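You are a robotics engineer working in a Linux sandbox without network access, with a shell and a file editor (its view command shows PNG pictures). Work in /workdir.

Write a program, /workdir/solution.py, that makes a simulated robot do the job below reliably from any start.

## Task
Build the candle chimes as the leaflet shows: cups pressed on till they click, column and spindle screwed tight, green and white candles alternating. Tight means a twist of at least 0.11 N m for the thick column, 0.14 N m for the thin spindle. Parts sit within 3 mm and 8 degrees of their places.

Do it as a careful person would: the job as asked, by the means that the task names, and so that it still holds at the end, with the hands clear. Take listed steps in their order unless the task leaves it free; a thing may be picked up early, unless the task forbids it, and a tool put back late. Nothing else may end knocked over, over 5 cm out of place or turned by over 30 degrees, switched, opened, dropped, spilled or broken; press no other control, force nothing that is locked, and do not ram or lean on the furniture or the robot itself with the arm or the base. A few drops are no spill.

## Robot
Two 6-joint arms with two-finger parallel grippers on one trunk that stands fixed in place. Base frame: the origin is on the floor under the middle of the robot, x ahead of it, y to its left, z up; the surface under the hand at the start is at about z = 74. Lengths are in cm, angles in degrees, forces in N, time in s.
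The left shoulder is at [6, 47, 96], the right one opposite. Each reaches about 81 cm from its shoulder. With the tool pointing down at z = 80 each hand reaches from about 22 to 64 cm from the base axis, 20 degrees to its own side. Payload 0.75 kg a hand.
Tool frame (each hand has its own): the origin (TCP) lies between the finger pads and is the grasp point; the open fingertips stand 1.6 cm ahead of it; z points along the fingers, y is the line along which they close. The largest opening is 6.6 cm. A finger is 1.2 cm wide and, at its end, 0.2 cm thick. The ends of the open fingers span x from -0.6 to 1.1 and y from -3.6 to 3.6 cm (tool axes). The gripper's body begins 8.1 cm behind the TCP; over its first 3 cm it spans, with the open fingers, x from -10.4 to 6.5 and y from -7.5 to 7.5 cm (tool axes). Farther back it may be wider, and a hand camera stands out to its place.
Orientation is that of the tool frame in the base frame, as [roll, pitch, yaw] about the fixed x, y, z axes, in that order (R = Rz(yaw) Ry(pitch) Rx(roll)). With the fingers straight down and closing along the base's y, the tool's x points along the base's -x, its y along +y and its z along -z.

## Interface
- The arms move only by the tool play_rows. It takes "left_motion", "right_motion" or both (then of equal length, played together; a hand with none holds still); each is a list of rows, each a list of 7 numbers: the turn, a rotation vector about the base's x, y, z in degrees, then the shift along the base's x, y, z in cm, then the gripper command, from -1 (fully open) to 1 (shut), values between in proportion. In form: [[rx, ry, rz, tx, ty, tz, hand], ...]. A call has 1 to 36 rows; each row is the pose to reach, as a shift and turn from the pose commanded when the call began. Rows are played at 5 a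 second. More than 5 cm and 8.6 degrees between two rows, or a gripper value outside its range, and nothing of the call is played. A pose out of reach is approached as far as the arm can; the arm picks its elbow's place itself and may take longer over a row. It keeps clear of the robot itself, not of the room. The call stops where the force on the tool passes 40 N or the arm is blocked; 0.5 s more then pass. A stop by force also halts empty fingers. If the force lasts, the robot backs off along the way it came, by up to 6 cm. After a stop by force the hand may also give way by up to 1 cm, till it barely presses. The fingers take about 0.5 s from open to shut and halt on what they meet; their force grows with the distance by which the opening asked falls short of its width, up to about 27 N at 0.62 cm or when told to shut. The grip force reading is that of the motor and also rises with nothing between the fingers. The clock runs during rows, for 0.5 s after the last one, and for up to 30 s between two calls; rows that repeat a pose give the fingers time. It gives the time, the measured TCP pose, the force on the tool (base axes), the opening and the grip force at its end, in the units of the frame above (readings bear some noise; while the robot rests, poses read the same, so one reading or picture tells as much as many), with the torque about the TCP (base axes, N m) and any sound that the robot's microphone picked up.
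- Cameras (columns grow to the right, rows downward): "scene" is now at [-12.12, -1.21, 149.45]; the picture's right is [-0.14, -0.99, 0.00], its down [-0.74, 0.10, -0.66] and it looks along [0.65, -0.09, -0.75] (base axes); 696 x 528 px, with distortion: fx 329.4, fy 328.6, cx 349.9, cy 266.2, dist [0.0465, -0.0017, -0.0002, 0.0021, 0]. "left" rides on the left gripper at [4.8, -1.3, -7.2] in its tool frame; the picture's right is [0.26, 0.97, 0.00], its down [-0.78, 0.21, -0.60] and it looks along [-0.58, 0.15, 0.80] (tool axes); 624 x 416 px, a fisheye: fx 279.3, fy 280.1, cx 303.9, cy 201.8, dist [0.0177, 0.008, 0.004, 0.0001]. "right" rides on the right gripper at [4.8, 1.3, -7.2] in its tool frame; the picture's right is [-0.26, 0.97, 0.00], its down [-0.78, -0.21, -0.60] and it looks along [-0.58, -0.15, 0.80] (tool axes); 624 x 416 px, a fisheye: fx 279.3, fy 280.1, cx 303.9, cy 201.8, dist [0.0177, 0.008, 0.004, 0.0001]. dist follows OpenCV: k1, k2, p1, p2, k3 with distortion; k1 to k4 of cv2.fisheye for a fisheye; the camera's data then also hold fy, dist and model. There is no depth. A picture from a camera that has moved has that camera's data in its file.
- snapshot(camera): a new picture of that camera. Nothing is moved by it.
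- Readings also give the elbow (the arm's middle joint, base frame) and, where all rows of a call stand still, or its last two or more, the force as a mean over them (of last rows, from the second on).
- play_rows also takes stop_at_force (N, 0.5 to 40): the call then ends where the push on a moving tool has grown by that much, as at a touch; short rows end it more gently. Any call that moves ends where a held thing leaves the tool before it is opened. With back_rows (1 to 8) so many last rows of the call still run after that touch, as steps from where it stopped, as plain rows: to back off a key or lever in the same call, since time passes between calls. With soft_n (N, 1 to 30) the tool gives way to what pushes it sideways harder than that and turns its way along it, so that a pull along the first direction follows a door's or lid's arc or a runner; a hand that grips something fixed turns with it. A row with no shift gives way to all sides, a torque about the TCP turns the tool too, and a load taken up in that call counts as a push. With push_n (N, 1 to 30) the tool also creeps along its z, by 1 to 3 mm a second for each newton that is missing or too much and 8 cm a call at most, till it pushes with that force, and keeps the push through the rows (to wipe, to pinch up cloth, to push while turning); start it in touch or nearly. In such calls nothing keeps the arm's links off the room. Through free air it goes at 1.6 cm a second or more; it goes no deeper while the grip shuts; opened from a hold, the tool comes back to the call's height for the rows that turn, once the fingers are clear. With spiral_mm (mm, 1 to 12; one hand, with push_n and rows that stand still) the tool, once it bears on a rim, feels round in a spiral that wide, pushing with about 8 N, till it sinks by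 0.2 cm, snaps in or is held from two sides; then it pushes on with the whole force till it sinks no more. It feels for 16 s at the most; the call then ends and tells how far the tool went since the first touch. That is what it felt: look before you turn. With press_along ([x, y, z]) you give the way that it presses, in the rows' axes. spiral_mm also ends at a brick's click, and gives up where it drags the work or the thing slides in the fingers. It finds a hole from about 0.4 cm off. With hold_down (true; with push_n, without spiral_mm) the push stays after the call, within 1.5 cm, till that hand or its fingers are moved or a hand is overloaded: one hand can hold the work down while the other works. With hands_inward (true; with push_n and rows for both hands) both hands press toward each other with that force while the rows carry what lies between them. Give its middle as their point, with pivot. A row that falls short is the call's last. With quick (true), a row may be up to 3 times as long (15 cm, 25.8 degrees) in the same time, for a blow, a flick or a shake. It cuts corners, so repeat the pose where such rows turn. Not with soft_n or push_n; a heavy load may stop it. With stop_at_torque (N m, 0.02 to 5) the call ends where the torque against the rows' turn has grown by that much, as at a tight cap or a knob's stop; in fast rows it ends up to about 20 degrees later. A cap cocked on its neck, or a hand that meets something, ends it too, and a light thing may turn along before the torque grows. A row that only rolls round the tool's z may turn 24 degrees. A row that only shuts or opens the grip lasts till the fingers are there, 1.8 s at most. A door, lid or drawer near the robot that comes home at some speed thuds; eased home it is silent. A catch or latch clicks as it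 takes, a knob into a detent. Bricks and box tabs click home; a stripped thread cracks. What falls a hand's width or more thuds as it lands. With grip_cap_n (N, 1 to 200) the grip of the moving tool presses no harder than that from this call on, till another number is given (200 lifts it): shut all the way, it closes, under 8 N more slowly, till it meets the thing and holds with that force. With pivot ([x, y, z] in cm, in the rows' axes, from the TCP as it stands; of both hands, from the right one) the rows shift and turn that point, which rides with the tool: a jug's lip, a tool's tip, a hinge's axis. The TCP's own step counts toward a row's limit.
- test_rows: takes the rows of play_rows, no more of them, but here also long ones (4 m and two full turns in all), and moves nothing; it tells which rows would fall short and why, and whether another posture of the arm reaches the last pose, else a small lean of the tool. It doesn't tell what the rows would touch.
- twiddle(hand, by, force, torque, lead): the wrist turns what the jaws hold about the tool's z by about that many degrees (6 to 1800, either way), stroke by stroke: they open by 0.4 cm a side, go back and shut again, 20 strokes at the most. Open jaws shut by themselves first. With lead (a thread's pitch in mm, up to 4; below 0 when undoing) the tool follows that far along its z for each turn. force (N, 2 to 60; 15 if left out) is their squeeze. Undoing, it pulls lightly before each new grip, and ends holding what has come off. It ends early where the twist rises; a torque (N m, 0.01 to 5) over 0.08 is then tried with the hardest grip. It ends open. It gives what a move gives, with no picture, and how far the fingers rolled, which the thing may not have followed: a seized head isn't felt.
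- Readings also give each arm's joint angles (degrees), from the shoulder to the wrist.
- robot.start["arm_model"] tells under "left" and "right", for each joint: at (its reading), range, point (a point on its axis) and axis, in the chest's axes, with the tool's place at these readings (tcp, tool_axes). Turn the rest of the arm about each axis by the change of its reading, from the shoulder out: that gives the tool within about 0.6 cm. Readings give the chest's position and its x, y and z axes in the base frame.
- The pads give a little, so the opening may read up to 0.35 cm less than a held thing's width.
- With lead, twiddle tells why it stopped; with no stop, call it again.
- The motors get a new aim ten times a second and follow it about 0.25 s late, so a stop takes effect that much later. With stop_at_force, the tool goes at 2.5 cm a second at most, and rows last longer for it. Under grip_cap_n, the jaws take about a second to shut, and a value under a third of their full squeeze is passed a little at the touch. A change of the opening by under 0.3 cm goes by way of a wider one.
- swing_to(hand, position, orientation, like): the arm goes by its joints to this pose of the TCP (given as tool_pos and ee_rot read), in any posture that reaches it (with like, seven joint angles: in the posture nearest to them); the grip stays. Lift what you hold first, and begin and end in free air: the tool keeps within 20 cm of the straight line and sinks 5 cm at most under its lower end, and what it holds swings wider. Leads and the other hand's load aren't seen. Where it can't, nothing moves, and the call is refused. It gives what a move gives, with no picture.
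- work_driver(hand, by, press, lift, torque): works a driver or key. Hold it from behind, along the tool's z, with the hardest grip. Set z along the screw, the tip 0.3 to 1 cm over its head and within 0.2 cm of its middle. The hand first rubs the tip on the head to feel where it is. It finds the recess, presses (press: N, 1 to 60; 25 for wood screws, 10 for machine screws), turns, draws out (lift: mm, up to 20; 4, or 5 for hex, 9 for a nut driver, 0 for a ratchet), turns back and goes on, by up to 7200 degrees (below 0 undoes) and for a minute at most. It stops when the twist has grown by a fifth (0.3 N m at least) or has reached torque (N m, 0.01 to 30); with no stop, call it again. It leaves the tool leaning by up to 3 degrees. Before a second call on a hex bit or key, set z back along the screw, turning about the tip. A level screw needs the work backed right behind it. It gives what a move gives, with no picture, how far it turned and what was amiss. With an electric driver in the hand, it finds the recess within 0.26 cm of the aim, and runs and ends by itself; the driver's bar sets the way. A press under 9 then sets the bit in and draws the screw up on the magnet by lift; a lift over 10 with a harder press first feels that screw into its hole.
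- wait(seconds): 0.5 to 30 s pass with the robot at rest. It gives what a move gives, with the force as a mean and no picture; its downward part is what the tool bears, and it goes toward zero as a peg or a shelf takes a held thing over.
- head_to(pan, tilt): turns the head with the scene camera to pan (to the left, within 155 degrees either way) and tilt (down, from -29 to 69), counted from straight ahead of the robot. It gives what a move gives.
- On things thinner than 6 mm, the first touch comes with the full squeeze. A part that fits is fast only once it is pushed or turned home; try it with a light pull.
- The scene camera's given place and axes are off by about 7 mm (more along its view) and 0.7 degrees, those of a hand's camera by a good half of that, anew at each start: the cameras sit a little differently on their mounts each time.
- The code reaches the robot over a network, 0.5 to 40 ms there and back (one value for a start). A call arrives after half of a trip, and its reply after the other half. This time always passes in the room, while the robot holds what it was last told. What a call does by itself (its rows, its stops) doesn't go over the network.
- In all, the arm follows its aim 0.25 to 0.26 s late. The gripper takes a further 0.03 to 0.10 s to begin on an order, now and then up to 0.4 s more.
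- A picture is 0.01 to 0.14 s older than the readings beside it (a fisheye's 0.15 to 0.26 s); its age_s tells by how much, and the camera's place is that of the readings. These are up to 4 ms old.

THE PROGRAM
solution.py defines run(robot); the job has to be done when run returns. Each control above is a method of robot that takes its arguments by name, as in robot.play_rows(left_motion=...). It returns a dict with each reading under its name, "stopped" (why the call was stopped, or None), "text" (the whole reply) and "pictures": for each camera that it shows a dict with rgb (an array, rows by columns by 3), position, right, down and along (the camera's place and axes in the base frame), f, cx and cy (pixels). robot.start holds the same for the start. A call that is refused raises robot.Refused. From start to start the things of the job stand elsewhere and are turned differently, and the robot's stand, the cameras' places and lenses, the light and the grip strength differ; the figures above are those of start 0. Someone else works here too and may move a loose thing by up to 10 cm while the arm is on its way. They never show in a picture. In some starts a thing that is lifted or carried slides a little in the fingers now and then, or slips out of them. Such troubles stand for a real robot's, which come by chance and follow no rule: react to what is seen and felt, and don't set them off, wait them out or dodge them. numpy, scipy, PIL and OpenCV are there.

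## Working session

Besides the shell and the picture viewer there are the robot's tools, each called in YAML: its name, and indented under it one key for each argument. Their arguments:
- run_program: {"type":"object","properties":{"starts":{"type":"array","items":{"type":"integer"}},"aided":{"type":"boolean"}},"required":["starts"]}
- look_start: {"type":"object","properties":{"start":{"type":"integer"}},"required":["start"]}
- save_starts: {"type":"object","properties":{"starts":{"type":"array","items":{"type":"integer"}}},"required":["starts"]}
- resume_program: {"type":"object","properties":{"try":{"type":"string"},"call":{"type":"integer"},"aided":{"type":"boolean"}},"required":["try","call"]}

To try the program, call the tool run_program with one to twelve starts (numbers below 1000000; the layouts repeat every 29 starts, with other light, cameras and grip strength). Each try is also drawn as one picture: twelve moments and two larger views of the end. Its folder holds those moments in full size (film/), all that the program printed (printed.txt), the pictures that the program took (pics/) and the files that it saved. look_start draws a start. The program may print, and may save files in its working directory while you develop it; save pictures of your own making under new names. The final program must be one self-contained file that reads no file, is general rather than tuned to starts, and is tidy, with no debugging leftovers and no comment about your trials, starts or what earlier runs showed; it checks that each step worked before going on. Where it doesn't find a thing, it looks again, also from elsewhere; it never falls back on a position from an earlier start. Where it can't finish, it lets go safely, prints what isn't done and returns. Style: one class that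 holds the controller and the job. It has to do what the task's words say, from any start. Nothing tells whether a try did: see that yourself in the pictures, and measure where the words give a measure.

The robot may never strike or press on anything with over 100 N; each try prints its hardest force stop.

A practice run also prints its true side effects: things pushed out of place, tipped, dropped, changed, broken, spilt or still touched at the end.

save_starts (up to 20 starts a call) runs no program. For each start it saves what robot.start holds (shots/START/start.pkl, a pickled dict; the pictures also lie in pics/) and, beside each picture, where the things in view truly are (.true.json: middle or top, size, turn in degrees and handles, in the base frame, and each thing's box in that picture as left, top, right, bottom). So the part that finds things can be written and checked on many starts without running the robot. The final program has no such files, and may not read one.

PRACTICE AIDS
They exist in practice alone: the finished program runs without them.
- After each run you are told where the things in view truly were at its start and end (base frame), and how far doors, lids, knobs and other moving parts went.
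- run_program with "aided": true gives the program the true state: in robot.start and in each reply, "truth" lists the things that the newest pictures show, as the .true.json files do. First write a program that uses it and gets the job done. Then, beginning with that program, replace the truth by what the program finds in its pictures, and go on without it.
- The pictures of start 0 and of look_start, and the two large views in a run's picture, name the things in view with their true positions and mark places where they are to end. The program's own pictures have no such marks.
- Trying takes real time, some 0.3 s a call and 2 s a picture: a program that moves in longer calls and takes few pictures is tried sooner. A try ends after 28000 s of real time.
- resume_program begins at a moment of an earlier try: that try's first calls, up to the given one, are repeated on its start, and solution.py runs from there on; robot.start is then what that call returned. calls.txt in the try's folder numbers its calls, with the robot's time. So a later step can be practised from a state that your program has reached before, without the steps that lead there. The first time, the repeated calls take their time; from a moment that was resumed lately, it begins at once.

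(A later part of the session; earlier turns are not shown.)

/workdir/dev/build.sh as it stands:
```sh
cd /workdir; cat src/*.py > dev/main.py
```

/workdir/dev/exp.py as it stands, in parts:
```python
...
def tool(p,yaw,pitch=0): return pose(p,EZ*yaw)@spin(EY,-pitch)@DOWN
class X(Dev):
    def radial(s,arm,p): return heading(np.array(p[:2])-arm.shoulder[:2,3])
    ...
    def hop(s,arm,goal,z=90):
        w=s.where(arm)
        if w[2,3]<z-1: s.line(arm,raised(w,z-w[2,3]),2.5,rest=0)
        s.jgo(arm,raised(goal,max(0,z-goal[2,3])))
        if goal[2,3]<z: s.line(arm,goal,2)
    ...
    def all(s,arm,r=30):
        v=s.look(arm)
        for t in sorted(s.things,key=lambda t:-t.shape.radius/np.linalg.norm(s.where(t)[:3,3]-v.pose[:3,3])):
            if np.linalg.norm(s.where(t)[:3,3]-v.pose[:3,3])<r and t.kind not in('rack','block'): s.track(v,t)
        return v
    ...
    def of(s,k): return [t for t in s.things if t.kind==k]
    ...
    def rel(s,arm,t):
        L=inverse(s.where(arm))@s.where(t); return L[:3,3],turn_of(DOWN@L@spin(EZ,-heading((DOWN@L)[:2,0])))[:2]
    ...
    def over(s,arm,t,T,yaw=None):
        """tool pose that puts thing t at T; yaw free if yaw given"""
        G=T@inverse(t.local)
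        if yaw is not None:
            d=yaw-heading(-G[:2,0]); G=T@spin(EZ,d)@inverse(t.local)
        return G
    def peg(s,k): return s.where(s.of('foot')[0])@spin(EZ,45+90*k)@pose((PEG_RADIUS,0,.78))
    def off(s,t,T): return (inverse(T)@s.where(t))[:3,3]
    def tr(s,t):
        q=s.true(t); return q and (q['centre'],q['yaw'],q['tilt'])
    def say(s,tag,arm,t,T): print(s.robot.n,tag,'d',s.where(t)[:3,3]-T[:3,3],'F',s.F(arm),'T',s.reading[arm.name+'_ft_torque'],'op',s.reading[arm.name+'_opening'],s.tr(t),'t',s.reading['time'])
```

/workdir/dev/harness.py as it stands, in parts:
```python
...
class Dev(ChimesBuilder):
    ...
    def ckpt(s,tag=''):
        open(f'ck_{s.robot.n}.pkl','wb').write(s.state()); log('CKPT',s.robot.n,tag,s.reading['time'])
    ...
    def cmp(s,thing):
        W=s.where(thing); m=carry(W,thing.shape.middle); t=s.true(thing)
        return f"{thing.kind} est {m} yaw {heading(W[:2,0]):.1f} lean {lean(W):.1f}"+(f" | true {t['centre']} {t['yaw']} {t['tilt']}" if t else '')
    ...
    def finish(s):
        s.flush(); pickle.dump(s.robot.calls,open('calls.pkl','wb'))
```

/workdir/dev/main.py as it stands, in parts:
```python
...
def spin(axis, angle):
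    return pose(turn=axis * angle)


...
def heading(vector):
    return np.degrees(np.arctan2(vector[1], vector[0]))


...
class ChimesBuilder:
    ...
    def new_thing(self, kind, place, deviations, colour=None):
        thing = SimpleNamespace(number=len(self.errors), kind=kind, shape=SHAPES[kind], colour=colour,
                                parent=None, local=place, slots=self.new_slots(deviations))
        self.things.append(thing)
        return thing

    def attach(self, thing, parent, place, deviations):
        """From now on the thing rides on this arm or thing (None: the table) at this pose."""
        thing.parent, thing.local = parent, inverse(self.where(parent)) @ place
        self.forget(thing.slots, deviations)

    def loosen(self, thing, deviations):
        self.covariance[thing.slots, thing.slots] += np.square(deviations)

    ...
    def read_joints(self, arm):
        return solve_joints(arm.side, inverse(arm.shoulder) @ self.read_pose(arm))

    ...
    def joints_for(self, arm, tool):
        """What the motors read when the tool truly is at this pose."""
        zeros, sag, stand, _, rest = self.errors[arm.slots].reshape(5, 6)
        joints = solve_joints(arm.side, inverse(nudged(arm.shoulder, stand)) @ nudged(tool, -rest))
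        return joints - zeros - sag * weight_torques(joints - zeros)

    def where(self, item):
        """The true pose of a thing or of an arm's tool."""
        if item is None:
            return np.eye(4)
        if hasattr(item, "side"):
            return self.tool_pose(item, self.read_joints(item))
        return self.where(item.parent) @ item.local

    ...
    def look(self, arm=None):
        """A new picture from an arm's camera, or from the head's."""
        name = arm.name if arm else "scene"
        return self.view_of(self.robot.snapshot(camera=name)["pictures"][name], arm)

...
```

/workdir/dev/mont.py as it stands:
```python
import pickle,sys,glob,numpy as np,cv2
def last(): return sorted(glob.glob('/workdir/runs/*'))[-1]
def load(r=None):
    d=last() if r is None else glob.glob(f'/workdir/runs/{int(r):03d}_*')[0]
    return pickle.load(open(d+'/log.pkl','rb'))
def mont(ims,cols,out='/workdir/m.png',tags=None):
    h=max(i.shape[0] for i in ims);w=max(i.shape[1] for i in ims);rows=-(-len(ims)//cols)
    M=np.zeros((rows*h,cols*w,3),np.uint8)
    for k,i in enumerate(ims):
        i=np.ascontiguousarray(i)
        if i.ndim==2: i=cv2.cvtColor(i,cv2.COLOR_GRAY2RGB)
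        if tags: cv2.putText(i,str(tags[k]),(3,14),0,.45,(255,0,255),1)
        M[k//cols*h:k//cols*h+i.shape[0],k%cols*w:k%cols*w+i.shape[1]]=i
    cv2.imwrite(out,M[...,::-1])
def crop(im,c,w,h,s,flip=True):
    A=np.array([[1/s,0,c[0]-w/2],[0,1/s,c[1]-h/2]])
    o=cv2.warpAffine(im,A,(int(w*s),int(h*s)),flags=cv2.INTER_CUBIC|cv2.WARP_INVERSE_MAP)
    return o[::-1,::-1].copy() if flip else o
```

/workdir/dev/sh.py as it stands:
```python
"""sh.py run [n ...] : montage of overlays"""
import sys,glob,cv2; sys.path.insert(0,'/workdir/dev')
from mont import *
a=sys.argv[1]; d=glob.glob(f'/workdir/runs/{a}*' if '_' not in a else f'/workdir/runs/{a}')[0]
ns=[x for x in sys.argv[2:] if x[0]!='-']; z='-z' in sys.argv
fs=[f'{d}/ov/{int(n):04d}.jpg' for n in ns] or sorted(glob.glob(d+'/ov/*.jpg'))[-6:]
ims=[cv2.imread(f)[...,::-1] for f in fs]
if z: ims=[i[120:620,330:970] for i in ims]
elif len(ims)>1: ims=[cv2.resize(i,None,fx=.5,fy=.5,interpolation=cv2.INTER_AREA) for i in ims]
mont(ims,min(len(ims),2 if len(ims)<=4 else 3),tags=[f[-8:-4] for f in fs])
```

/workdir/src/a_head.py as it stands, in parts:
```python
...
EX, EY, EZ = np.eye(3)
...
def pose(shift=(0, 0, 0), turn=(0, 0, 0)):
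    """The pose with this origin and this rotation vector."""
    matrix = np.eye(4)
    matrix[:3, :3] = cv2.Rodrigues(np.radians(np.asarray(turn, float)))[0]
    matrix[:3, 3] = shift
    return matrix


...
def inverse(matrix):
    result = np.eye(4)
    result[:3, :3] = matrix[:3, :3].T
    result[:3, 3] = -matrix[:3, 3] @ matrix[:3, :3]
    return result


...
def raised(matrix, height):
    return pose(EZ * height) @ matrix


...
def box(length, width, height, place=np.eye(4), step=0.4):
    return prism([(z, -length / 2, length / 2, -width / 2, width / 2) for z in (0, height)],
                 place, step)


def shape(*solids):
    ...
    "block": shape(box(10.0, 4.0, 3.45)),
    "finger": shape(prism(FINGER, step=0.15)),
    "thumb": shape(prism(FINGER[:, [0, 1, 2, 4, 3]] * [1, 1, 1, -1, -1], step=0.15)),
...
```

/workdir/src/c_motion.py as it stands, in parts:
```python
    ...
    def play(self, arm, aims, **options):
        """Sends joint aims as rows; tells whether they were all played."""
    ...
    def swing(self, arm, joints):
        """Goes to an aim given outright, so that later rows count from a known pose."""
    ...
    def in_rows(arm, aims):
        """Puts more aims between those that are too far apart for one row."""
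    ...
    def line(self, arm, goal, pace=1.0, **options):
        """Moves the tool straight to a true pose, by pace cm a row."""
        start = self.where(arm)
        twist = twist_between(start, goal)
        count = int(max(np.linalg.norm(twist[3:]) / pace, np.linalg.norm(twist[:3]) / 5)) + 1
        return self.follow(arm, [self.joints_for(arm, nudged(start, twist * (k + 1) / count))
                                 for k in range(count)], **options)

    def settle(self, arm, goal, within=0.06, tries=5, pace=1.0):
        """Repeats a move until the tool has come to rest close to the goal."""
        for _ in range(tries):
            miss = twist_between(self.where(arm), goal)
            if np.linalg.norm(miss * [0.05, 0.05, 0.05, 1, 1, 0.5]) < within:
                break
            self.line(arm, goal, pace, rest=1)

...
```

View /workdir/m.png

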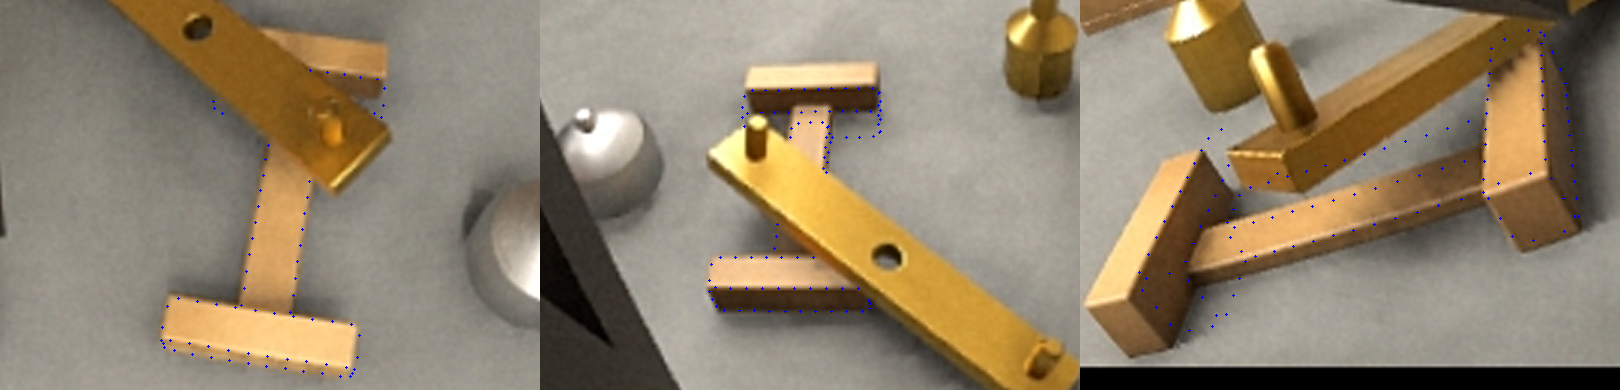

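```bash
cd /workdir && python - <<'EOF'
p='src/a_head.py'; s=open(p).read()
s=s.replace('''    "finger": shape''','''    "rest": shape(box(6.0, 1.0, 0.4), *[box(1.0, 4.0, 1.2, pose(EX * x)) for x in (-3.5, 3.5)]),
    "finger": shape''')
open(p,'w').write(s)
EOF
sh dev/build.sh
cat >> dev/exp.py <<'EOF'
    def pick2(s,arm,t,htip,op,yaw,pitch=0,x=.2):
        "yaw in the thing's frame"
        G=lambda:s.where(t)@tool((0,0,htip+.58*np.cos(np.radians(pitch))+.63*np.sin(np.radians(pitch))),yaw,pitch)@pose((-x,0,-.9))
        arm.opening=op
        s.hop(arm,raised(G(),t.shape.middle[2]*2-htip+2.5),z=s.zz); s.all(arm,25)
        s.settle(arm,raised(G(),1),.15); s.settle(arm,G(),.1,pace=.4)
        w=s.grip(arm,0,3); L=inverse(s.where(arm))@s.where(t); print('width',w,s.rel(arm,t)); 
        s.attach(t,arm,s.where(arm)@L,[1.5,1.5,2*(t.kind in('bar','wheel','striker','foot')),.12,.12,.1])
        s.line(arm,raised(s.where(arm),5),1); v=s.all(arm,22); print('held',s.rel(arm,t),s.cmp(t))
    zz=92
    def put(s,arm,t,T,h,parent,op,yaw=None,release=True,over=.4):
        G=lambda h:raised(s.over(arm,t,T(),yaw),h)
        s.hop(arm,G(h+2),z=s.zz); s.all(arm,25)
        s.settle(arm,G(h+.5),.1); s.all(arm,25); s.say('hover',arm,t,T())
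        s.settle(arm,G(h+.3),.08); s.say('hover',arm,t,T()); s.ckpt()
        s.line(arm,G(-over),.3,free=False); s.say('down',arm,t,T()); s.ckpt()
        if release:
            s.grip(arm,op); s.attach(t,parent,T(),[1,1,3*(t.kind in('bar','wheel','striker')),.05,.05,.3])
            s.line(arm,raised(s.where(arm),4),1); s.all(arm,25); print(s.robot.n,s.cmp(t),s.off(t,T())); s.ckpt()
EOF
cat > solution.py <<'EOF'
import sys; sys.path.insert(0,'/workdir/dev')
from exp import *
def run(robot):
    s=X(robot,'/workdir/runs/022_start18/ck_92.pkl')
    try:
        L,R=s.arms; foot=s.of('foot')[0]; c=s.of('column')[0]; bar=s.of('bar')[0]
        s.attach(bar,None,pose([35.19,-34.57,75.1],[16,3.7,148]),[1,1,1,.1,.1,.1])
        sp=s.new_thing('spindle',pose([38.8,-26.4,74]),[0,0,0,.2,.2,.01])
        s.swing(R,s.joints_for(R,tool([33,-36,94],0)))
        s.pick2(R,bar,-.1,4,180)
        s.zz=90
        s.put(R,bar,lambda:s.where(foot)@pose(EZ*7.58,EZ*-90),1.4,c,3.2)
        s.pick2(R,sp,.6,4.2,s.radial(R,[38.8,-26.4]),x=0)
        T=lambda:raised(s.where(foot),8.08)
        s.put(R,sp,T,.9,c,4,yaw=57+150,release=False,over=0)
        def roll(q6,**k):
            a=R.aim.copy(); a[5]=q6; ok=s.play(R,s.in_rows(R,[a]),**k)
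            print(s.robot.n,'q6 %.1f'%s.read_joints(R)[5],'d',s.where(sp)[:3,3]-T()[:3,3],'Tz',s.reading['right_ft_torque'][2],'op',s.reading['right_opening'],s.tr(sp),s.tr(bar)[1],s.tr(foot)[1]); return ok
        def grip(o): R.opening=o; s.play(R,[R.aim]*2)
        for k in range(5):
            if not roll(160,stop_at_torque=.17): break
            grip(3.6); roll(-160); grip(0); s.ckpt()
        roll(160,stop_at_torque=.2);roll(160,stop_at_torque=.25)
        s.grip(R,4); s.attach(sp,c,T(),[0,0,0,0,0,.1]); s.loosen(bar,[0,0,5,0,0,0]); s.loosen(foot,[0,0,1,.2,.2,0]); s.line(R,raised(s.where(R),10),1.5); s.all(R,30); s.ckpt(); print(s.robot.n,s.cmp(sp),s.cmp(bar))
    finally: s.finish()
EOF
```

```text
(no output)
```

resume_program:
  try: "022_start18"
  call: 92
  aided: true

```text
start 18: the program ran to its end; ended at 286 s after 87 calls; force stops 0; side effects: none; picture: runs/023_start18/film.png
truly, at the start (base frame, cm): chimes foot middle [33.2, -5.0, 75.1], turned -56.0 degrees; green chime candle middle [41.4, 27.7, 77.6], turned -112.0 degrees; white chime candle middle [39.5, 23.0, 77.6], turned -112.0 degrees; green chime candle middle [37.6, 18.4, 77.6], turned -112.0 degrees; white chime candle middle [35.8, 13.8, 77.6], turned -112.0 degrees; bell bar middle [35.3, -34.7, 76.0], turned 148.0 degrees; bell middle [26.1, -31.4, 75.3], turned -82.0 degrees; bell middle [23.3, -46.2, 75.3], turned -164.0 degrees; fan wheel middle [42.5, -55.1, 75.7], turned 84.0 degrees; clover striker middle [49.0, -16.8, 79.0], turned -84.0 degrees; clover striker middle [49.6, -22.8, 79.0], turned -84.0 degrees; candle cup middle [52.5, 26.7, 75.4], turned -18.0 degrees; candle cup middle [50.8, 39.7, 75.4], turned 127.0 degrees; candle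 cup middle [29.4, 11.6, 75.4], turned 151.0 degrees; candle cup middle [21.3, 12.1, 75.4], turned 22.0 degrees; thick column middle [56.4, 17.0, 77.8], turned -156.0 degrees
truly, at the end (base frame, cm): chimes foot middle [33.1, -5.3, 75.1], turned -60.0 degrees; green chime candle middle [41.4, 27.7, 77.6], turned -112.0 degrees; white chime candle middle [39.5, 23.0, 77.6], turned -112.0 degrees; green chime candle middle [37.6, 18.4, 77.6], turned -112.0 degrees; white chime candle middle [35.8, 13.8, 77.6], turned -112.0 degrees; bell bar middle [33.1, -5.2, 82.5], turned 83.0 degrees; bell middle [26.1, -31.4, 75.3], turned -82.0 degrees; bell middle [23.3, -46.2, 75.3], turned -164.0 degrees; fan wheel middle [42.5, -55.1, 75.7], turned 84.0 degrees; clover striker middle [49.0, -16.8, 79.0], turned -84.0 degrees; candle cup middle [52.5, 26.7, 75.4], turned -18.0 degrees; candle cup middle [50.8, 39.7, 75.4], turned 127.0 degrees; candle cup middle [29.4, 11.6, 75.4], turned 151.0 degrees; candle cup middle [21.3, 12.1, 75.4], turned 22.0 degrees; thick column middle [33.1, -5.3, 79.2], turned 167.0 degrees; thin spindle middle [33.1, -5.3, 86.6], turned 98.0 degrees
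width 1.77 (array([ 0.24, -0.03,  1.47]), array([-0.03,  0.05]))
held (array([0.21, 0.03, 1.36]), array([-1.1,  0.1])) bar est [ 35.24 -34.59  80.78] yaw 147.6 lean 13.3 | true [35.2, -34.6, 80.8] 147.0 13
115 hover d [-0.08 -0.27  1.69] F [-6.1 -8.2  1.2] T [-0.3, 0.07, 0.02] op 1.77 ([33.1, -5.1, 84.2], -147.0, 1) t 183.1
117 hover d [0.03 0.02 1.57] F [ 9.9 13.  -1.8] T [-0.32, 0.22, -0.01] op 1.77 ([33.2, -4.8, 84.1], -147.0, 1) t 185.6
118 down d [-0.01  0.01  0.17] F [-4.5 -4.6 15.1] T [-0.55, 0.19, -0.05] op 1.77 ([33.1, -4.8, 82.7], -147.0, 0) t 188.1
121 bar est [33.07 -4.73 82.35] yaw -146.9 lean 1.0 | true [33.1, -4.8, 82.5] -147.0 0 [ 0.02 -0.03 -0.09]
width 2.14 (array([0.04, 0.04, 2.  ]), array([-0.01,  0.1 ]))
held (array([0.09, 0.04, 1.95]), array([-0.41, -0.13])) spindle est [ 38.66 -26.31  83.09] yaw 0.0 lean 0.4
137 hover d [-0.04  0.04  1.33] F [2.6 0.6 4.6] T [-0.31, 0.26, -0.07] op 2.07 ([33.0, -4.7, 87.6], -165.0, 1) t 215.2
142 hover d [-0.01 -0.12  1.18] F [-1.4 -3.8 -5.8] T [0.35, -0.11, 0.01] op 2.0 ([33.2, -4.9, 87.5], -177.0, 0) t 221.0
143 down d [ 0.02 -0.05  0.79] F [ 1.2  2.3 18.8] T [-0.4, 0.36, -0.09] op 2.0 ([33.2, -4.8, 87.1], -177.0, 0) t 222.9
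145 q6 159.5 d [ 0.07 -0.15  0.53] Tz 0.05 op 2.0 ([33.2, -4.8, 87.0], -127.0, 0) -147.0 -57.0
148 q6 -159.3 d [-0.25 -0.12 -0.27] Tz 0.0 op 3.61 ([33.2, -4.9, 87.0], -128.0, 0) -147.0 -57.0
151 q6 159.0 d [ 0.05 -0.53 -0.32] Tz 0.21 op 2.0 ([33.2, -5.1, 86.9], -82.0, 0) -22.0 -58.0
154 q6 -159.0 d [-0.01 -0.23 -0.3 ] Tz -0.08 op 3.54 ([33.2, -5.1, 86.9], -82.0, 0) -86.0 -58.0
157 q6 159.0 d [ 0.1  -0.25 -0.31] Tz 0.16 op 2.0 ([33.2, -5.1, 86.8], -37.0, 0) 96.0 -58.0
160 q6 -159.2 d [-0.21 -0.21 -0.51] Tz 0.0 op 3.59 ([33.2, -5.1, 86.8], -37.0, 0) -3.0 -58.0
163 q6 159.4 d [ 0.04 -0.55 -0.6 ] Tz 0.04 op 2.0 ([33.1, -5.3, 86.8], 8.0, 0) 83.0 -59.0
166 q6 -159.3 d [-0.23 -0.36 -0.66] Tz 0.0 op 3.61 ([33.1, -5.3, 86.8], 8.0, 0) -2.0 -59.0
169 q6 159.2 d [ 0.04 -0.48 -0.72] Tz 0.07 op 1.98 ([33.1, -5.3, 86.7], 53.0, 0) 83.0 -59.0
172 q6 -159.2 d [-0.26 -0.32 -0.68] Tz 0.04 op 3.59 ([33.1, -5.3, 86.7], 53.0, 0) -1.0 -59.0
175 q6 159.2 d [ 0.   -0.53 -0.76] Tz 0.11 op 1.98 ([33.1, -5.3, 86.6], 98.0, 0) 83.0 -60.0
176 q6 159.4 d [-0.01 -0.54 -0.75] Tz 0.12 op 1.98 ([33.1, -5.3, 86.6], 98.0, 0) 83.0 -60.0
179 spindle est [33.11 -5.21 86.45] yaw -57.5 lean 0.0 | true [33.1, -5.3, 86.6] 98.0 0 bar est [33.02 -5.19 82.44] yaw -147.7 lean 1.0 | true [33.1, -5.2, 82.5] 83.0 0
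```

```bash
cd /workdir && cat > solution.py <<'EOF'
import sys; sys.path.insert(0,'/workdir/dev')
from exp import *
def run(robot):
    s=X(robot,'/workdir/runs/023_start18/ck_143.pkl')
    try:
        L,R=s.arms; foot=s.of('foot')[0]; c=s.of('column')[0]; bar=s.of('bar')[0]; sp=s.of('spindle')[0]
        T=lambda:raised(s.where(foot),8.08)
        def roll(q6,pr=True,**k):
            a=R.aim.copy(); a[5]=q6; ok=s.play(R,s.in_rows(R,[a]),**k)
            if pr: print(s.robot.n,'q6 %.1f'%s.read_joints(R)[5],'d',s.where(R)[:3,3]-T()[:3,3],'Tz',s.reading['right_ft_torque'][2],'op',s.reading['right_opening'],s.tr(sp),s.tr(bar)[1],s.tr(foot))
            return ok
        s.attach(sp,c,raised(T(),.7),[0,0,0,0,0,.1])
        for k in range(11):
            s.grip(R,3.8,1); roll(-163,False)
            W=s.where(R); G=tool(T()[:3,3]+EZ*(2.4+max(0,.7-.09*k)),heading(-W[:2,0])); s.settle(R,G,.12,3)
            s.grip(R,0,1)
            if k>5: s.ckpt()
            if not roll(163,stop_at_torque=.17): break
        s.grip(R,4); s.attach(sp,c,T(),[0,0,0,0,0,.1]); s.loosen(bar,[0,0,5,0,0,0]); s.loosen(foot,[0,0,1,.2,.2,0]); s.line(R,raised(s.where(R),10),1.5); s.all(R,30); s.ckpt(); print(s.robot.n,s.cmp(sp),s.cmp(bar))
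    finally: s.finish()
EOF
```

```text
(no output)
```

resume_program:
  try: "023_start18"
  call: 143
  aided: true

```text
start 18: the program ran to its end; ended at 322 s after 68 calls; force stops 0; side effects: none; picture: runs/024_start18/film.png
truly, at the start (base frame, cm): chimes foot middle [33.2, -5.0, 75.1], turned -56.0 degrees; green chime candle middle [41.4, 27.7, 77.6], turned -112.0 degrees; white chime candle middle [39.5, 23.0, 77.6], turned -112.0 degrees; green chime candle middle [37.6, 18.4, 77.6], turned -112.0 degrees; white chime candle middle [35.8, 13.8, 77.6], turned -112.0 degrees; bell bar middle [35.3, -34.7, 76.0], turned 148.0 degrees; bell middle [26.1, -31.4, 75.3], turned -82.0 degrees; bell middle [23.3, -46.2, 75.3], turned -164.0 degrees; fan wheel middle [42.5, -55.1, 75.7], turned 84.0 degrees; clover striker middle [49.0, -16.8, 79.0], turned -84.0 degrees; clover striker middle [49.6, -22.8, 79.0], turned -84.0 degrees; candle cup middle [52.5, 26.7, 75.4], turned -18.0 degrees; candle cup middle [50.8, 39.7, 75.4], turned 127.0 degrees; candle cup middle [29.4, 11.6, 75.4], turned 151.0 degrees; candle cup middle [21.3, 12.1, 75.4], turned 22.0 degrees; thick column middle [56.4, 17.0, 77.8], turned -156.0 degrees
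truly, at the end (base frame, cm): chimes foot middle [31.8, -3.7, 75.1], turned -87.0 degrees; green chime candle middle [41.4, 27.7, 77.6], turned -112.0 degrees; white chime candle middle [39.5, 23.0, 77.6], turned -112.0 degrees; green chime candle middle [37.6, 18.4, 77.6], turned -112.0 degrees; white chime candle middle [35.8, 13.8, 77.6], turned -112.0 degrees; bell bar middle [31.8, -3.6, 82.5], turned -176.0 degrees; bell middle [26.1, -31.4, 75.3], turned -82.0 degrees; bell middle [23.3, -46.2, 75.3], turned -164.0 degrees; fan wheel middle [42.5, -55.1, 75.7], turned 84.0 degrees; clover striker middle [49.0, -16.8, 79.0], turned -84.0 degrees; clover striker middle [49.6, -22.8, 79.0], turned -84.0 degrees; candle cup middle [52.5, 26.7, 75.4], turned -18.0 degrees; candle cup middle [50.8, 39.7, 75.4], turned 127.0 degrees; candle cup middle [29.4, 11.6, 75.4], turned 151.0 degrees; candle cup middle [21.3, 12.1, 75.4], turned 22.0 degrees; thick column middle [31.8, -3.7, 79.2], turned 140.0 degrees
151 q6 162.5 d [0.06 0.04 3.34] Tz 0.01 op 2.14 None -146.0 ([33.2, -4.9, 75.1], -57.0, 0)
160 q6 162.1 d [ 0.06 -0.11  2.84] Tz 0.01 op 2.0 None -147.0 ([33.2, -4.9, 75.1], -57.0, 0)
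169 q6 162.1 d [0.13 0.01 2.98] Tz 0.0 op 2.0 None -148.0 ([33.2, -5.0, 75.1], -58.0, 0)
177 q6 162.0 d [ 0.13 -0.17  2.85] Tz 0.04 op 2.0 None -148.0 ([33.3, -5.1, 75.1], -58.0, 0)
184 q6 162.3 d [ 0.15 -0.12  2.62] Tz 0.07 op 1.98 None -148.0 ([33.3, -5.1, 75.1], -59.0, 0)
191 q6 162.2 d [ 0.12 -0.21  2.53] Tz 0.02 op 1.98 None -149.0 ([33.2, -5.2, 75.1], -59.0, 0)
200 q6 161.4 d [ 0.07 -0.28  2.62] Tz 0.19 op 1.93 None -156.0 ([33.0, -5.8, 75.1], -66.0, 0)
208   >> ['stopped in row 4 (right hand): the torque grew by the amount asked; the commanded pose is now the measured one']
208 q6 -85.1 d [-0.11  0.    2.76] Tz -0.21 op 0.46 None -176.0 ([31.8, -3.7, 75.1], -87.0, 0)
211 spindle est [32.82 -4.88 86.46] yaw -56.7 lean 0.0 bar est [32.74 -4.88 82.44] yaw -146.9 lean 0.9 | true [31.8, -3.6, 82.5] -176.0 0
```

```bash
cd /workdir && ls runs/024_start18/ck* && cat > solution.py <<'EOF'
import sys; sys.path.insert(0,'/workdir/dev')
from exp import *
def run(robot):
    s=X(robot,'/workdir/runs/024_start18/ck_199.pkl')
    try:
        L,R=s.arms; foot=s.of('foot')[0]; c=s.of('column')[0]; bar=s.of('bar')[0]; sp=s.of('spindle')[0]
        T=lambda:raised(s.where(foot),8.08)
        def roll(q6,**k):
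            a=R.aim.copy(); a[5]=q6; return s.play(R,s.in_rows(R,[a]),**k)
        def steps(n,d):
            o=[]
            for k in range(n): roll(R.aim[5]+d); o.append((s.reading['right_ft_torque'][2],R.aim[5]-s.read_joints(R)[5],s.reading['right_opening'],(s.tr(sp) or (0,0))[1],s.tr(foot)[1]))
            print(np.array(o).T)
        s.loosen(foot,[0,0,2,.3,.3,0]); s.all(R,25); print(s.rel(R,sp))
        steps(16,20)
        for x,z in ((0,2.3),(.25,2.3),(0,1.9)):
            s.grip(R,3.8,1); roll(-60); s.loosen(foot,[0,0,2,.3,.3,0]); s.all(R,25)
            W=s.where(R); G=tool(T()[:3,3]+EZ*z,heading(-W[:2,0]))@pose(-EX*x); s.settle(R,G,.1,4)
            s.grip(R,0,2); print(x,z,s.rel(R,sp),s.reading['right_grip_force'],s.tr(sp)); steps(14,5)
        s.grip(R,4); s.loosen(bar,[0,0,2,0,0,0]); s.loosen(foot,[0,0,2,.3,.3,0]); s.all(R,25); s.line(R,raised(s.where(R),10),1.5); s.all(R,30); s.ckpt(); print(s.robot.n,s.cmp(sp),s.cmp(bar))
    finally: s.finish()
EOF
```

```text
runs/024_start18/ck_198.pkl
runs/024_start18/ck_207.pkl
runs/024_start18/ck_211.pkl
```

resume_program:
  try: "024_start18"
  call: 199
  aided: true

```text
start 18: the program crashed; ended at 306 s after 0 calls; force stops 0; side effects: chime spindle is still touched; picture: runs/025_start18/film.png
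truly, at the start (base frame, cm): chimes foot middle [33.2, -5.0, 75.1], turned -56.0 degrees; green chime candle middle [41.4, 27.7, 77.6], turned -112.0 degrees; white chime candle middle [39.5, 23.0, 77.6], turned -112.0 degrees; green chime candle middle [37.6, 18.4, 77.6], turned -112.0 degrees; white chime candle middle [35.8, 13.8, 77.6], turned -112.0 degrees; bell bar middle [35.3, -34.7, 76.0], turned 148.0 degrees; bell middle [26.1, -31.4, 75.3], turned -82.0 degrees; bell middle [23.3, -46.2, 75.3], turned -164.0 degrees; fan wheel middle [42.5, -55.1, 75.7], turned 84.0 degrees; clover striker middle [49.0, -16.8, 79.0], turned -84.0 degrees; clover striker middle [49.6, -22.8, 79.0], turned -84.0 degrees; candle cup middle [52.5, 26.7, 75.4], turned -18.0 degrees; candle cup middle [50.8, 39.7, 75.4], turned 127.0 degrees; candle cup middle [29.4, 11.6, 75.4], turned 151.0 degrees; candle cup middle [21.3, 12.1, 75.4], turned 22.0 degrees; thick column middle [56.4, 17.0, 77.8], turned -156.0 degrees
truly, at the end (base frame, cm): chimes foot middle [33.2, -5.2, 75.1], turned -59.0 degrees; green chime candle middle [41.4, 27.7, 77.6], turned -112.0 degrees; white chime candle middle [39.5, 23.0, 77.6], turned -112.0 degrees; green chime candle middle [37.6, 18.4, 77.6], turned -112.0 degrees; white chime candle middle [35.8, 13.8, 77.6], turned -112.0 degrees; bell bar middle [33.2, -5.1, 82.5], turned -149.0 degrees; bell middle [26.1, -31.4, 75.3], turned -82.0 degrees; bell middle [23.3, -46.2, 75.3], turned -164.0 degrees; fan wheel middle [42.5, -55.1, 75.7], turned 84.0 degrees; clover striker middle [49.0, -16.8, 79.0], turned -84.0 degrees; clover striker middle [49.6, -22.8, 79.0], turned -84.0 degrees; candle cup middle [52.5, 26.7, 75.4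], turned -18.0 degrees; candle cup middle [50.8, 39.7, 75.4], turned 127.0 degrees; candle cup middle [29.4, 11.6, 75.4], turned 151.0 degrees; candle cup middle [21.3, 12.1, 75.4], turned 22.0 degrees; thick column middle [33.2, -5.2, 79.2], turned 168.0 degrees
Traceback (most recent call last):
  File "solution.py", line 4, in run
    s=X(robot,'/workdir/runs/024_start18/ck_199.pkl')
  File "/workdir/dev/harness.py", line 28, in __init__
    d=pickle.load(open(ckpt,'rb')); spy.n=d.pop('n'); s.__dict__.update(d); s.robot=spy
                  ~~~~^^^^^^^^^^^
FileNotFoundError: [Errno 2] No such file or directory: '/workdir/runs/024_start18/ck_199.pkl'
```

```bash
cd /workdir && sed -i 's/ck_199/ck_198/' solution.py
```

```text
(no output)
```

resume_program:
  try: "024_start18"
  call: 198
  aided: true

```text
start 18: the program ran to its end; ended at 374 s after 86 calls; force stops 0; side effects: none; picture: runs/026_start18/film.png
truly, at the start (base frame, cm): chimes foot middle [33.2, -5.0, 75.1], turned -56.0 degrees; green chime candle middle [41.4, 27.7, 77.6], turned -112.0 degrees; white chime candle middle [39.5, 23.0, 77.6], turned -112.0 degrees; green chime candle middle [37.6, 18.4, 77.6], turned -112.0 degrees; white chime candle middle [35.8, 13.8, 77.6], turned -112.0 degrees; bell bar middle [35.3, -34.7, 76.0], turned 148.0 degrees; bell middle [26.1, -31.4, 75.3], turned -82.0 degrees; bell middle [23.3, -46.2, 75.3], turned -164.0 degrees; fan wheel middle [42.5, -55.1, 75.7], turned 84.0 degrees; clover striker middle [49.0, -16.8, 79.0], turned -84.0 degrees; clover striker middle [49.6, -22.8, 79.0], turned -84.0 degrees; candle cup middle [52.5, 26.7, 75.4], turned -18.0 degrees; candle cup middle [50.8, 39.7, 75.4],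 turned 127.0 degrees; candle cup middle [29.4, 11.6, 75.4], turned 151.0 degrees; candle cup middle [21.3, 12.1, 75.4], turned 22.0 degrees; thick column middle [56.4, 17.0, 77.8], turned -156.0 degrees
truly, at the end (base frame, cm): chimes foot middle [33.3, -4.7, 75.1], turned -74.0 degrees; green chime candle middle [41.4, 27.7, 77.6], turned -112.0 degrees; white chime candle middle [39.5, 23.0, 77.6], turned -112.0 degrees; green chime candle middle [37.6, 18.4, 77.6], turned -112.0 degrees; white chime candle middle [35.8, 13.8, 77.6], turned -112.0 degrees; bell bar middle [33.4, -4.6, 82.5], turned -164.0 degrees; bell middle [26.1, -31.4, 75.3], turned -82.0 degrees; bell middle [23.3, -46.2, 75.3], turned -164.0 degrees; fan wheel middle [42.5, -55.1, 75.7], turned 84.0 degrees; clover striker middle [49.0, -16.8, 79.0], turned -84.0 degrees; clover striker middle [49.6, -22.8, 79.0], turned -84.0 degrees; candle cup middle [52.5, 26.7, 75.4], turned -18.0 degrees; candle cup middle [50.8, 39.7, 75.4], turned 127.0 degrees; candle cup middle [29.4, 11.6, 75.4], turned 151.0 degrees; candle cup middle [21.3, 12.1, 75.4], turned 22.0 degrees; thick column middle [33.3, -4.7, 79.2], turned 153.0 degrees
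.13   0.25   0.09   0.22]
 [  0.84   0.57   0.86   0.85   0.74   1.02   0.92   0.55   0.39   0.42   0.5    0.86   0.97   1.46   0.79   1.81]
 [  2.     2.     2.     2.     2.     2.     2.     2.     2.     2.     2.     2.     2.     2.02   1.98   1.91]
 [  0.     0.     0.     0.     0.     0.     0.     0.     0.     0.     0.     0.     0.     0.     0.     0.  ]
 [-59.   -59.   -59.   -59.   -59.   -59.   -59.   -59.   -59.   -59.   -59.   -59.   -59.   -59.   -62.   -66.  ]]
0 2.3 (array([-0.05, -0.03,  2.04]), array([-0.1 , -0.11])) 20.5 ([33.1, -5.8, 86.5], -176.0, 0)
[[   0.23    0.29    0.39    0.2     0.29    0.19    0.23    0.34    0.15    0.4     0.32    0.14    0.28    0.17]
 [   1.      1.2     1.71    0.62    1.2     0.95    0.9     1.41    0.87    1.66    1.16    0.43    1.16    0.58]
 [   2.02    2.05    2.07    2.05    2.      1.96    1.91    1.91    1.89    1.86    1.82    1.73    1.68    1.59]
 [-177.   -177.   -177.   -177.   -177.   -178.   -178.   -179.   -180.    180.    178.    178.    177.    176.  ]
 [ -66.    -66.    -66.    -66.    -67.    -67.    -67.    -68.    -69.    -69.    -70.    -70.    -71.    -72.  ]]
0.25 2.3 (array([0.21, 0.08, 2.04]), array([0.28, 0.05])) 20.4 ([33.2, -5.1, 86.5], 177.0, 0)
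[[  0.21   0.33   0.29   0.27   0.22   0.1    0.13   0.01   0.07   0.24   0.37   0.36   0.15   0.28]
 [  1.35   1.47   1.51   1.07   0.89   0.59   0.56   0.23   0.38   0.86   1.8    1.73   0.95   1.12]
 [  2.     2.02   2.07   2.12   2.14   2.14   2.12   2.09   2.05   2.     2.     2.07   2.12   2.14]
 [176.   176.   176.   176.   176.   176.   176.   176.   176.   176.   176.   175.   175.   175.  ]
 [-72.   -72.   -72.   -72.   -72.   -72.   -72.   -72.   -72.   -72.   -72.   -72.   -72.   -72.  ]]
0 1.9 (array([-0.02,  0.02,  1.55]), array([ 0.2 , -0.01])) 20.8 ([33.2, -5.1, 86.5], 175.0, 0)
[[  0.13   0.28   0.28   0.27   0.28   0.15   0.24   0.23   0.23   0.35   0.25   0.49   0.25   0.3 ]
 [  0.85   1.18   1.47   1.38   1.18   0.94   0.93   1.09   1.25   1.5    1.05   2.16   1.03   1.34]
 [  2.     2.     2.02   2.07   2.07   2.05   2.02   1.96   1.91   1.91   1.86   1.86   1.79   1.73]
 [175.   175.   175.   175.   175.   175.   175.   175.   174.   174.   173.   172.   172.   171.  ]
 [-72.   -72.   -72.   -72.   -72.   -72.   -72.   -72.   -72.   -72.   -73.   -73.   -74.   -74.  ]]
284 spindle est [33.33 -4.57 86.7 ] yaw -73.3 lean 0.0 bar est [33.34 -4.48 82.47] yaw -163.8 lean 0.8 | true [33.4, -4.6, 82.5] -164.0 0
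```

```bash
cd /workdir && cat > solution.py <<'EOF'
import sys; sys.path.insert(0,'/workdir/dev')
from exp import *
def run(robot):
    s=X(robot,'/workdir/runs/026_start18/ck_284.pkl')
    try:
        L,R=s.arms; foot=s.of('foot')[0]; c=s.of('column')[0]; bar=s.of('bar')[0]; sp=s.of('spindle')[0]
        hd=lambda t:heading(s.where(t)[:2,0])
        b=s.of('bell')[0]; s.zz=96
        s.pick2(R,b,.3,5.5,30-hd(b),x=.3)
        s.put(R,b,lambda:s.where(bar)@pose((4.5,0,.5)),1.3,bar,4.6,yaw=hd(bar)+180)
        w=s.of('wheel')[0]
        s.pick2(R,w,1.8,3.6,-90,x=.3); s.zz=98
        s.put(R,w,lambda:raised(s.where(bar),6.9)@spin(EZ,-90),2.2,sp,3.2)
        k=s.of('striker')[1]; s.zz=103
        s.pick2(R,k,7.2,2.6,180,x=.3)
        s.put(R,k,lambda:s.where(w)@pose((-6.83,0,.89-6.15),EZ*90),6.15,w,2,over=0)
        s.look(); print(s.tr(w),s.tr(k),s.tr(b))
    finally: s.finish()
EOF
```

```text
(no output)
```

resume_program:
  try: "026_start18"
  call: 284
  aided: true

```text
start 18: the program ran to its end; ended at 483 s after 73 calls; force stops 0; side effects: none; picture: runs/027_start18/film.png
truly, at the start (base frame, cm): chimes foot middle [33.2, -5.0, 75.1], turned -56.0 degrees; green chime candle middle [41.4, 27.7, 77.6], turned -112.0 degrees; white chime candle middle [39.5, 23.0, 77.6], turned -112.0 degrees; green chime candle middle [37.6, 18.4, 77.6], turned -112.0 degrees; white chime candle middle [35.8, 13.8, 77.6], turned -112.0 degrees; bell bar middle [35.3, -34.7, 76.0], turned 148.0 degrees; bell middle [26.1, -31.4, 75.3], turned -82.0 degrees; bell middle [23.3, -46.2, 75.3], turned -164.0 degrees; fan wheel middle [42.5, -55.1, 75.7], turned 84.0 degrees; clover striker middle [49.0, -16.8, 79.0], turned -84.0 degrees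; clover striker middle [49.6, -22.8, 79.0], turned -84.0 degrees; candle cup middle [52.5, 26.7, 75.4], turned -18.0 degrees; candle cup middle [50.8, 39.7, 75.4], turned 127.0 degrees; candle cup middle [29.4, 11.6, 75.4], turned 151.0 degrees; candle cup middle [21.3, 12.1, 75.4], turned 22.0 degrees; thick column middle [56.4, 17.0, 77.8], turned -156.0 degrees
truly, at the end (base frame, cm): chimes foot middle [33.3, -4.7, 75.1], turned -74.0 degrees; green chime candle middle [41.4, 27.7, 77.6], turned -112.0 degrees; white chime candle middle [39.5, 23.0, 77.6], turned -112.0 degrees; green chime candle middle [37.6, 18.4, 77.6], turned -112.0 degrees; white chime candle middle [35.8, 13.8, 77.6], turned -112.0 degrees; bell bar middle [33.4, -4.6, 82.5], turned -164.0 degrees; bell middle [29.0, -5.9, 83.6], turned -95.0 degrees; bell middle [23.3, -46.2, 75.3], turned -164.0 degrees; fan wheel middle [33.3, -4.7, 90.3], turned 106.0 degrees; clover striker middle [35.2, -11.3, 87.8], turned -164.0 degrees; candle cup middle [52.5, 26.7, 75.4], turned -18.0 degrees; candle cup middle [50.8, 39.7, 75.4], turned 127.0 degrees; candle cup middle [29.4, 11.6, 75.4], turned 151.0 degrees; candle cup middle [21.3, 12.1, 75.4], turned 22.0 degrees; thick column middle [33.3, -4.7, 79.2], turned 153.0 degrees; thin spindle middle [33.3, -4.7, 86.5], turned 171.0 degrees
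width 3.27 (array([0.24, 0.02, 1.88]), array([ 0.38, -0.06]))
held (array([0.25, 0.04, 1.83]), array([-0.25, -0.  ])) bell est [ 25.99 -31.32  80.52] yaw -81.6 lean 0.6 | true [26.0, -31.4, 80.5] -82.0 0
302 hover d [ 0.09 -0.01  1.87] F [-5.4 -9.9 -2.2] T [0.31, -0.14, 0.03] op 3.27 ([29.1, -5.8, 85.4], -96.0, 1) t 399.8
304 hover d [ 0.01 -0.05  1.47] F [-0.5 -3.2 -5. ] T [0.33, -0.22, 0.06] op 3.27 ([29.0, -5.9, 85.0], -96.0, 1) t 402.2
305 down d [-0.01 -0.08  0.03] F [-0.3 -0.7 12.3] T [-0.32, 0.32, -0.08] op 3.27 ([29.0, -5.9, 83.5], -95.0, 0) t 404.7
308 bell est [29.05 -5.8  83.57] yaw -163.9 lean 0.6 | true [29.0, -5.9, 83.6] -95.0 0 [0.01 0.06 0.09]
width 1.73 (array([0.38, 0.07, 3.36]), array([0.18, 0.3 ]))
held (array([0.41, 0.06, 3.33]), array([0.01, 0.27])) wheel est [ 42.33 -54.96  80.68] yaw 84.5 lean 0.2 | true [42.4, -55.1, 80.6] 84.0 0
326 hover d [-0.03 -0.06  2.68] F [ 2.9  3.  -0.7] T [-0.25, 0.23, -0.03] op 1.73 ([33.3, -4.8, 92.8], 106.0, 1) t 435.5
331 hover d [-0.06 -0.06  2.37] F [-1.8 -3.4 -3.6] T [0.35, -0.18, 0.02] op 1.73 ([33.3, -4.8, 92.5], 106.0, 1) t 441.3
332 down d [ 0.03  0.03 -0.09] F [ 3.4  6.5 14.3] T [-0.31, 0.36, 0.01] op 1.73 ([33.3, -4.7, 90.3], 106.0, 1) t 444.4
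335 wheel est [33.35 -4.55 90.4 ] yaw 106.3 lean 0.1 | true [33.3, -4.7, 90.3] 106.0 0 [0.01 0.02 0.19]
width 0.46 (array([0.25, 0.13, 8.62]), array([ 0.1 , -0.08]))
held (array([0.15, 0.09, 8.65]), array([ 0.37, -0.74])) striker est [ 49.57 -22.72  83.84] yaw -84.6 lean 0.8 | true [49.6, -22.8, 83.9] -84.0 1
352 hover d [ 0.04 -0.03  6.52] F [12.1 13.5  2.8] T [-0.35, 0.15, 0.0] op 0.46 ([35.2, -11.4, 94.6], -163.0, 1) t 474.1
352 hover d [ 0.04 -0.03  6.52] F [12.1 13.5  2.8] T [-0.35, 0.15, 0.0] op 0.46 ([35.2, -11.4, 94.6], -163.0, 1) t 474.1
353 down d [-0.02  0.02 -0.08] F [-0.2  1.5  5. ] T [-0.34, 0.17, 0.02] op 0.46 ([35.2, -11.3, 88.0], -164.0, 1) t 480.0
356 striker est [ 35.26 -11.13  87.75] yaw -163.6 lean 0.5 | true [35.2, -11.3, 87.8] -164.0 1 [-0.01 -0.02 -0.2 ]
([33.3, -4.7, 90.3], 106.0, 1) ([35.2, -11.3, 87.8], -164.0, 1) ([29.0, -5.9, 83.6], -95.0, 0)
```

```bash
cd /workdir && python dev/sh.py 027 302 308 326 335 352 356; cat > solution.py <<'EOF'
import sys; sys.path.insert(0,'/workdir/dev')
from exp import *
def run(robot):
    s=X(robot,'/workdir/runs/009_start18/ck_30.pkl')
    try:
        L,R=s.arms; foot=s.of('foot')[0]; cup=s.of('cup')[2]
        s.zz=88
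        T=lambda:s.peg(1); yaw=s.radial(L,T()[:3,3]); print(T()[:3,3])
        s.put(L,cup,T,.8,foot,4,yaw=yaw,over=1)
        k=s.of('candle')[3]; hd=lambda t:heading(s.where(t)[:2,0])
        s.pick2(L,k,4.4,3,s.radial(L,s.where(k)[:3,3])-hd(k),20,x=.3)
        s.put(L,k,lambda:raised(s.where(cup),1.3),1.5,cup,2.6,yaw=yaw,over=0,release=False)
        T=raised(s.where(cup),1.3)
        for d in(.5,1,1.5): s.line(L,raised(s.over(L,k,T,yaw),-d),.3,free=False); s.say('push',L,k,T)
        s.grip(L,2.6); s.attach(k,cup,T,[1,1,0,.05,.05,.3]); s.line(L,raised(s.where(L),4),1); s.all(L,25); print(s.robot.n,s.cmp(k),s.off(k,T))
    finally: s.finish()
EOF
```

```text
(no output)
```

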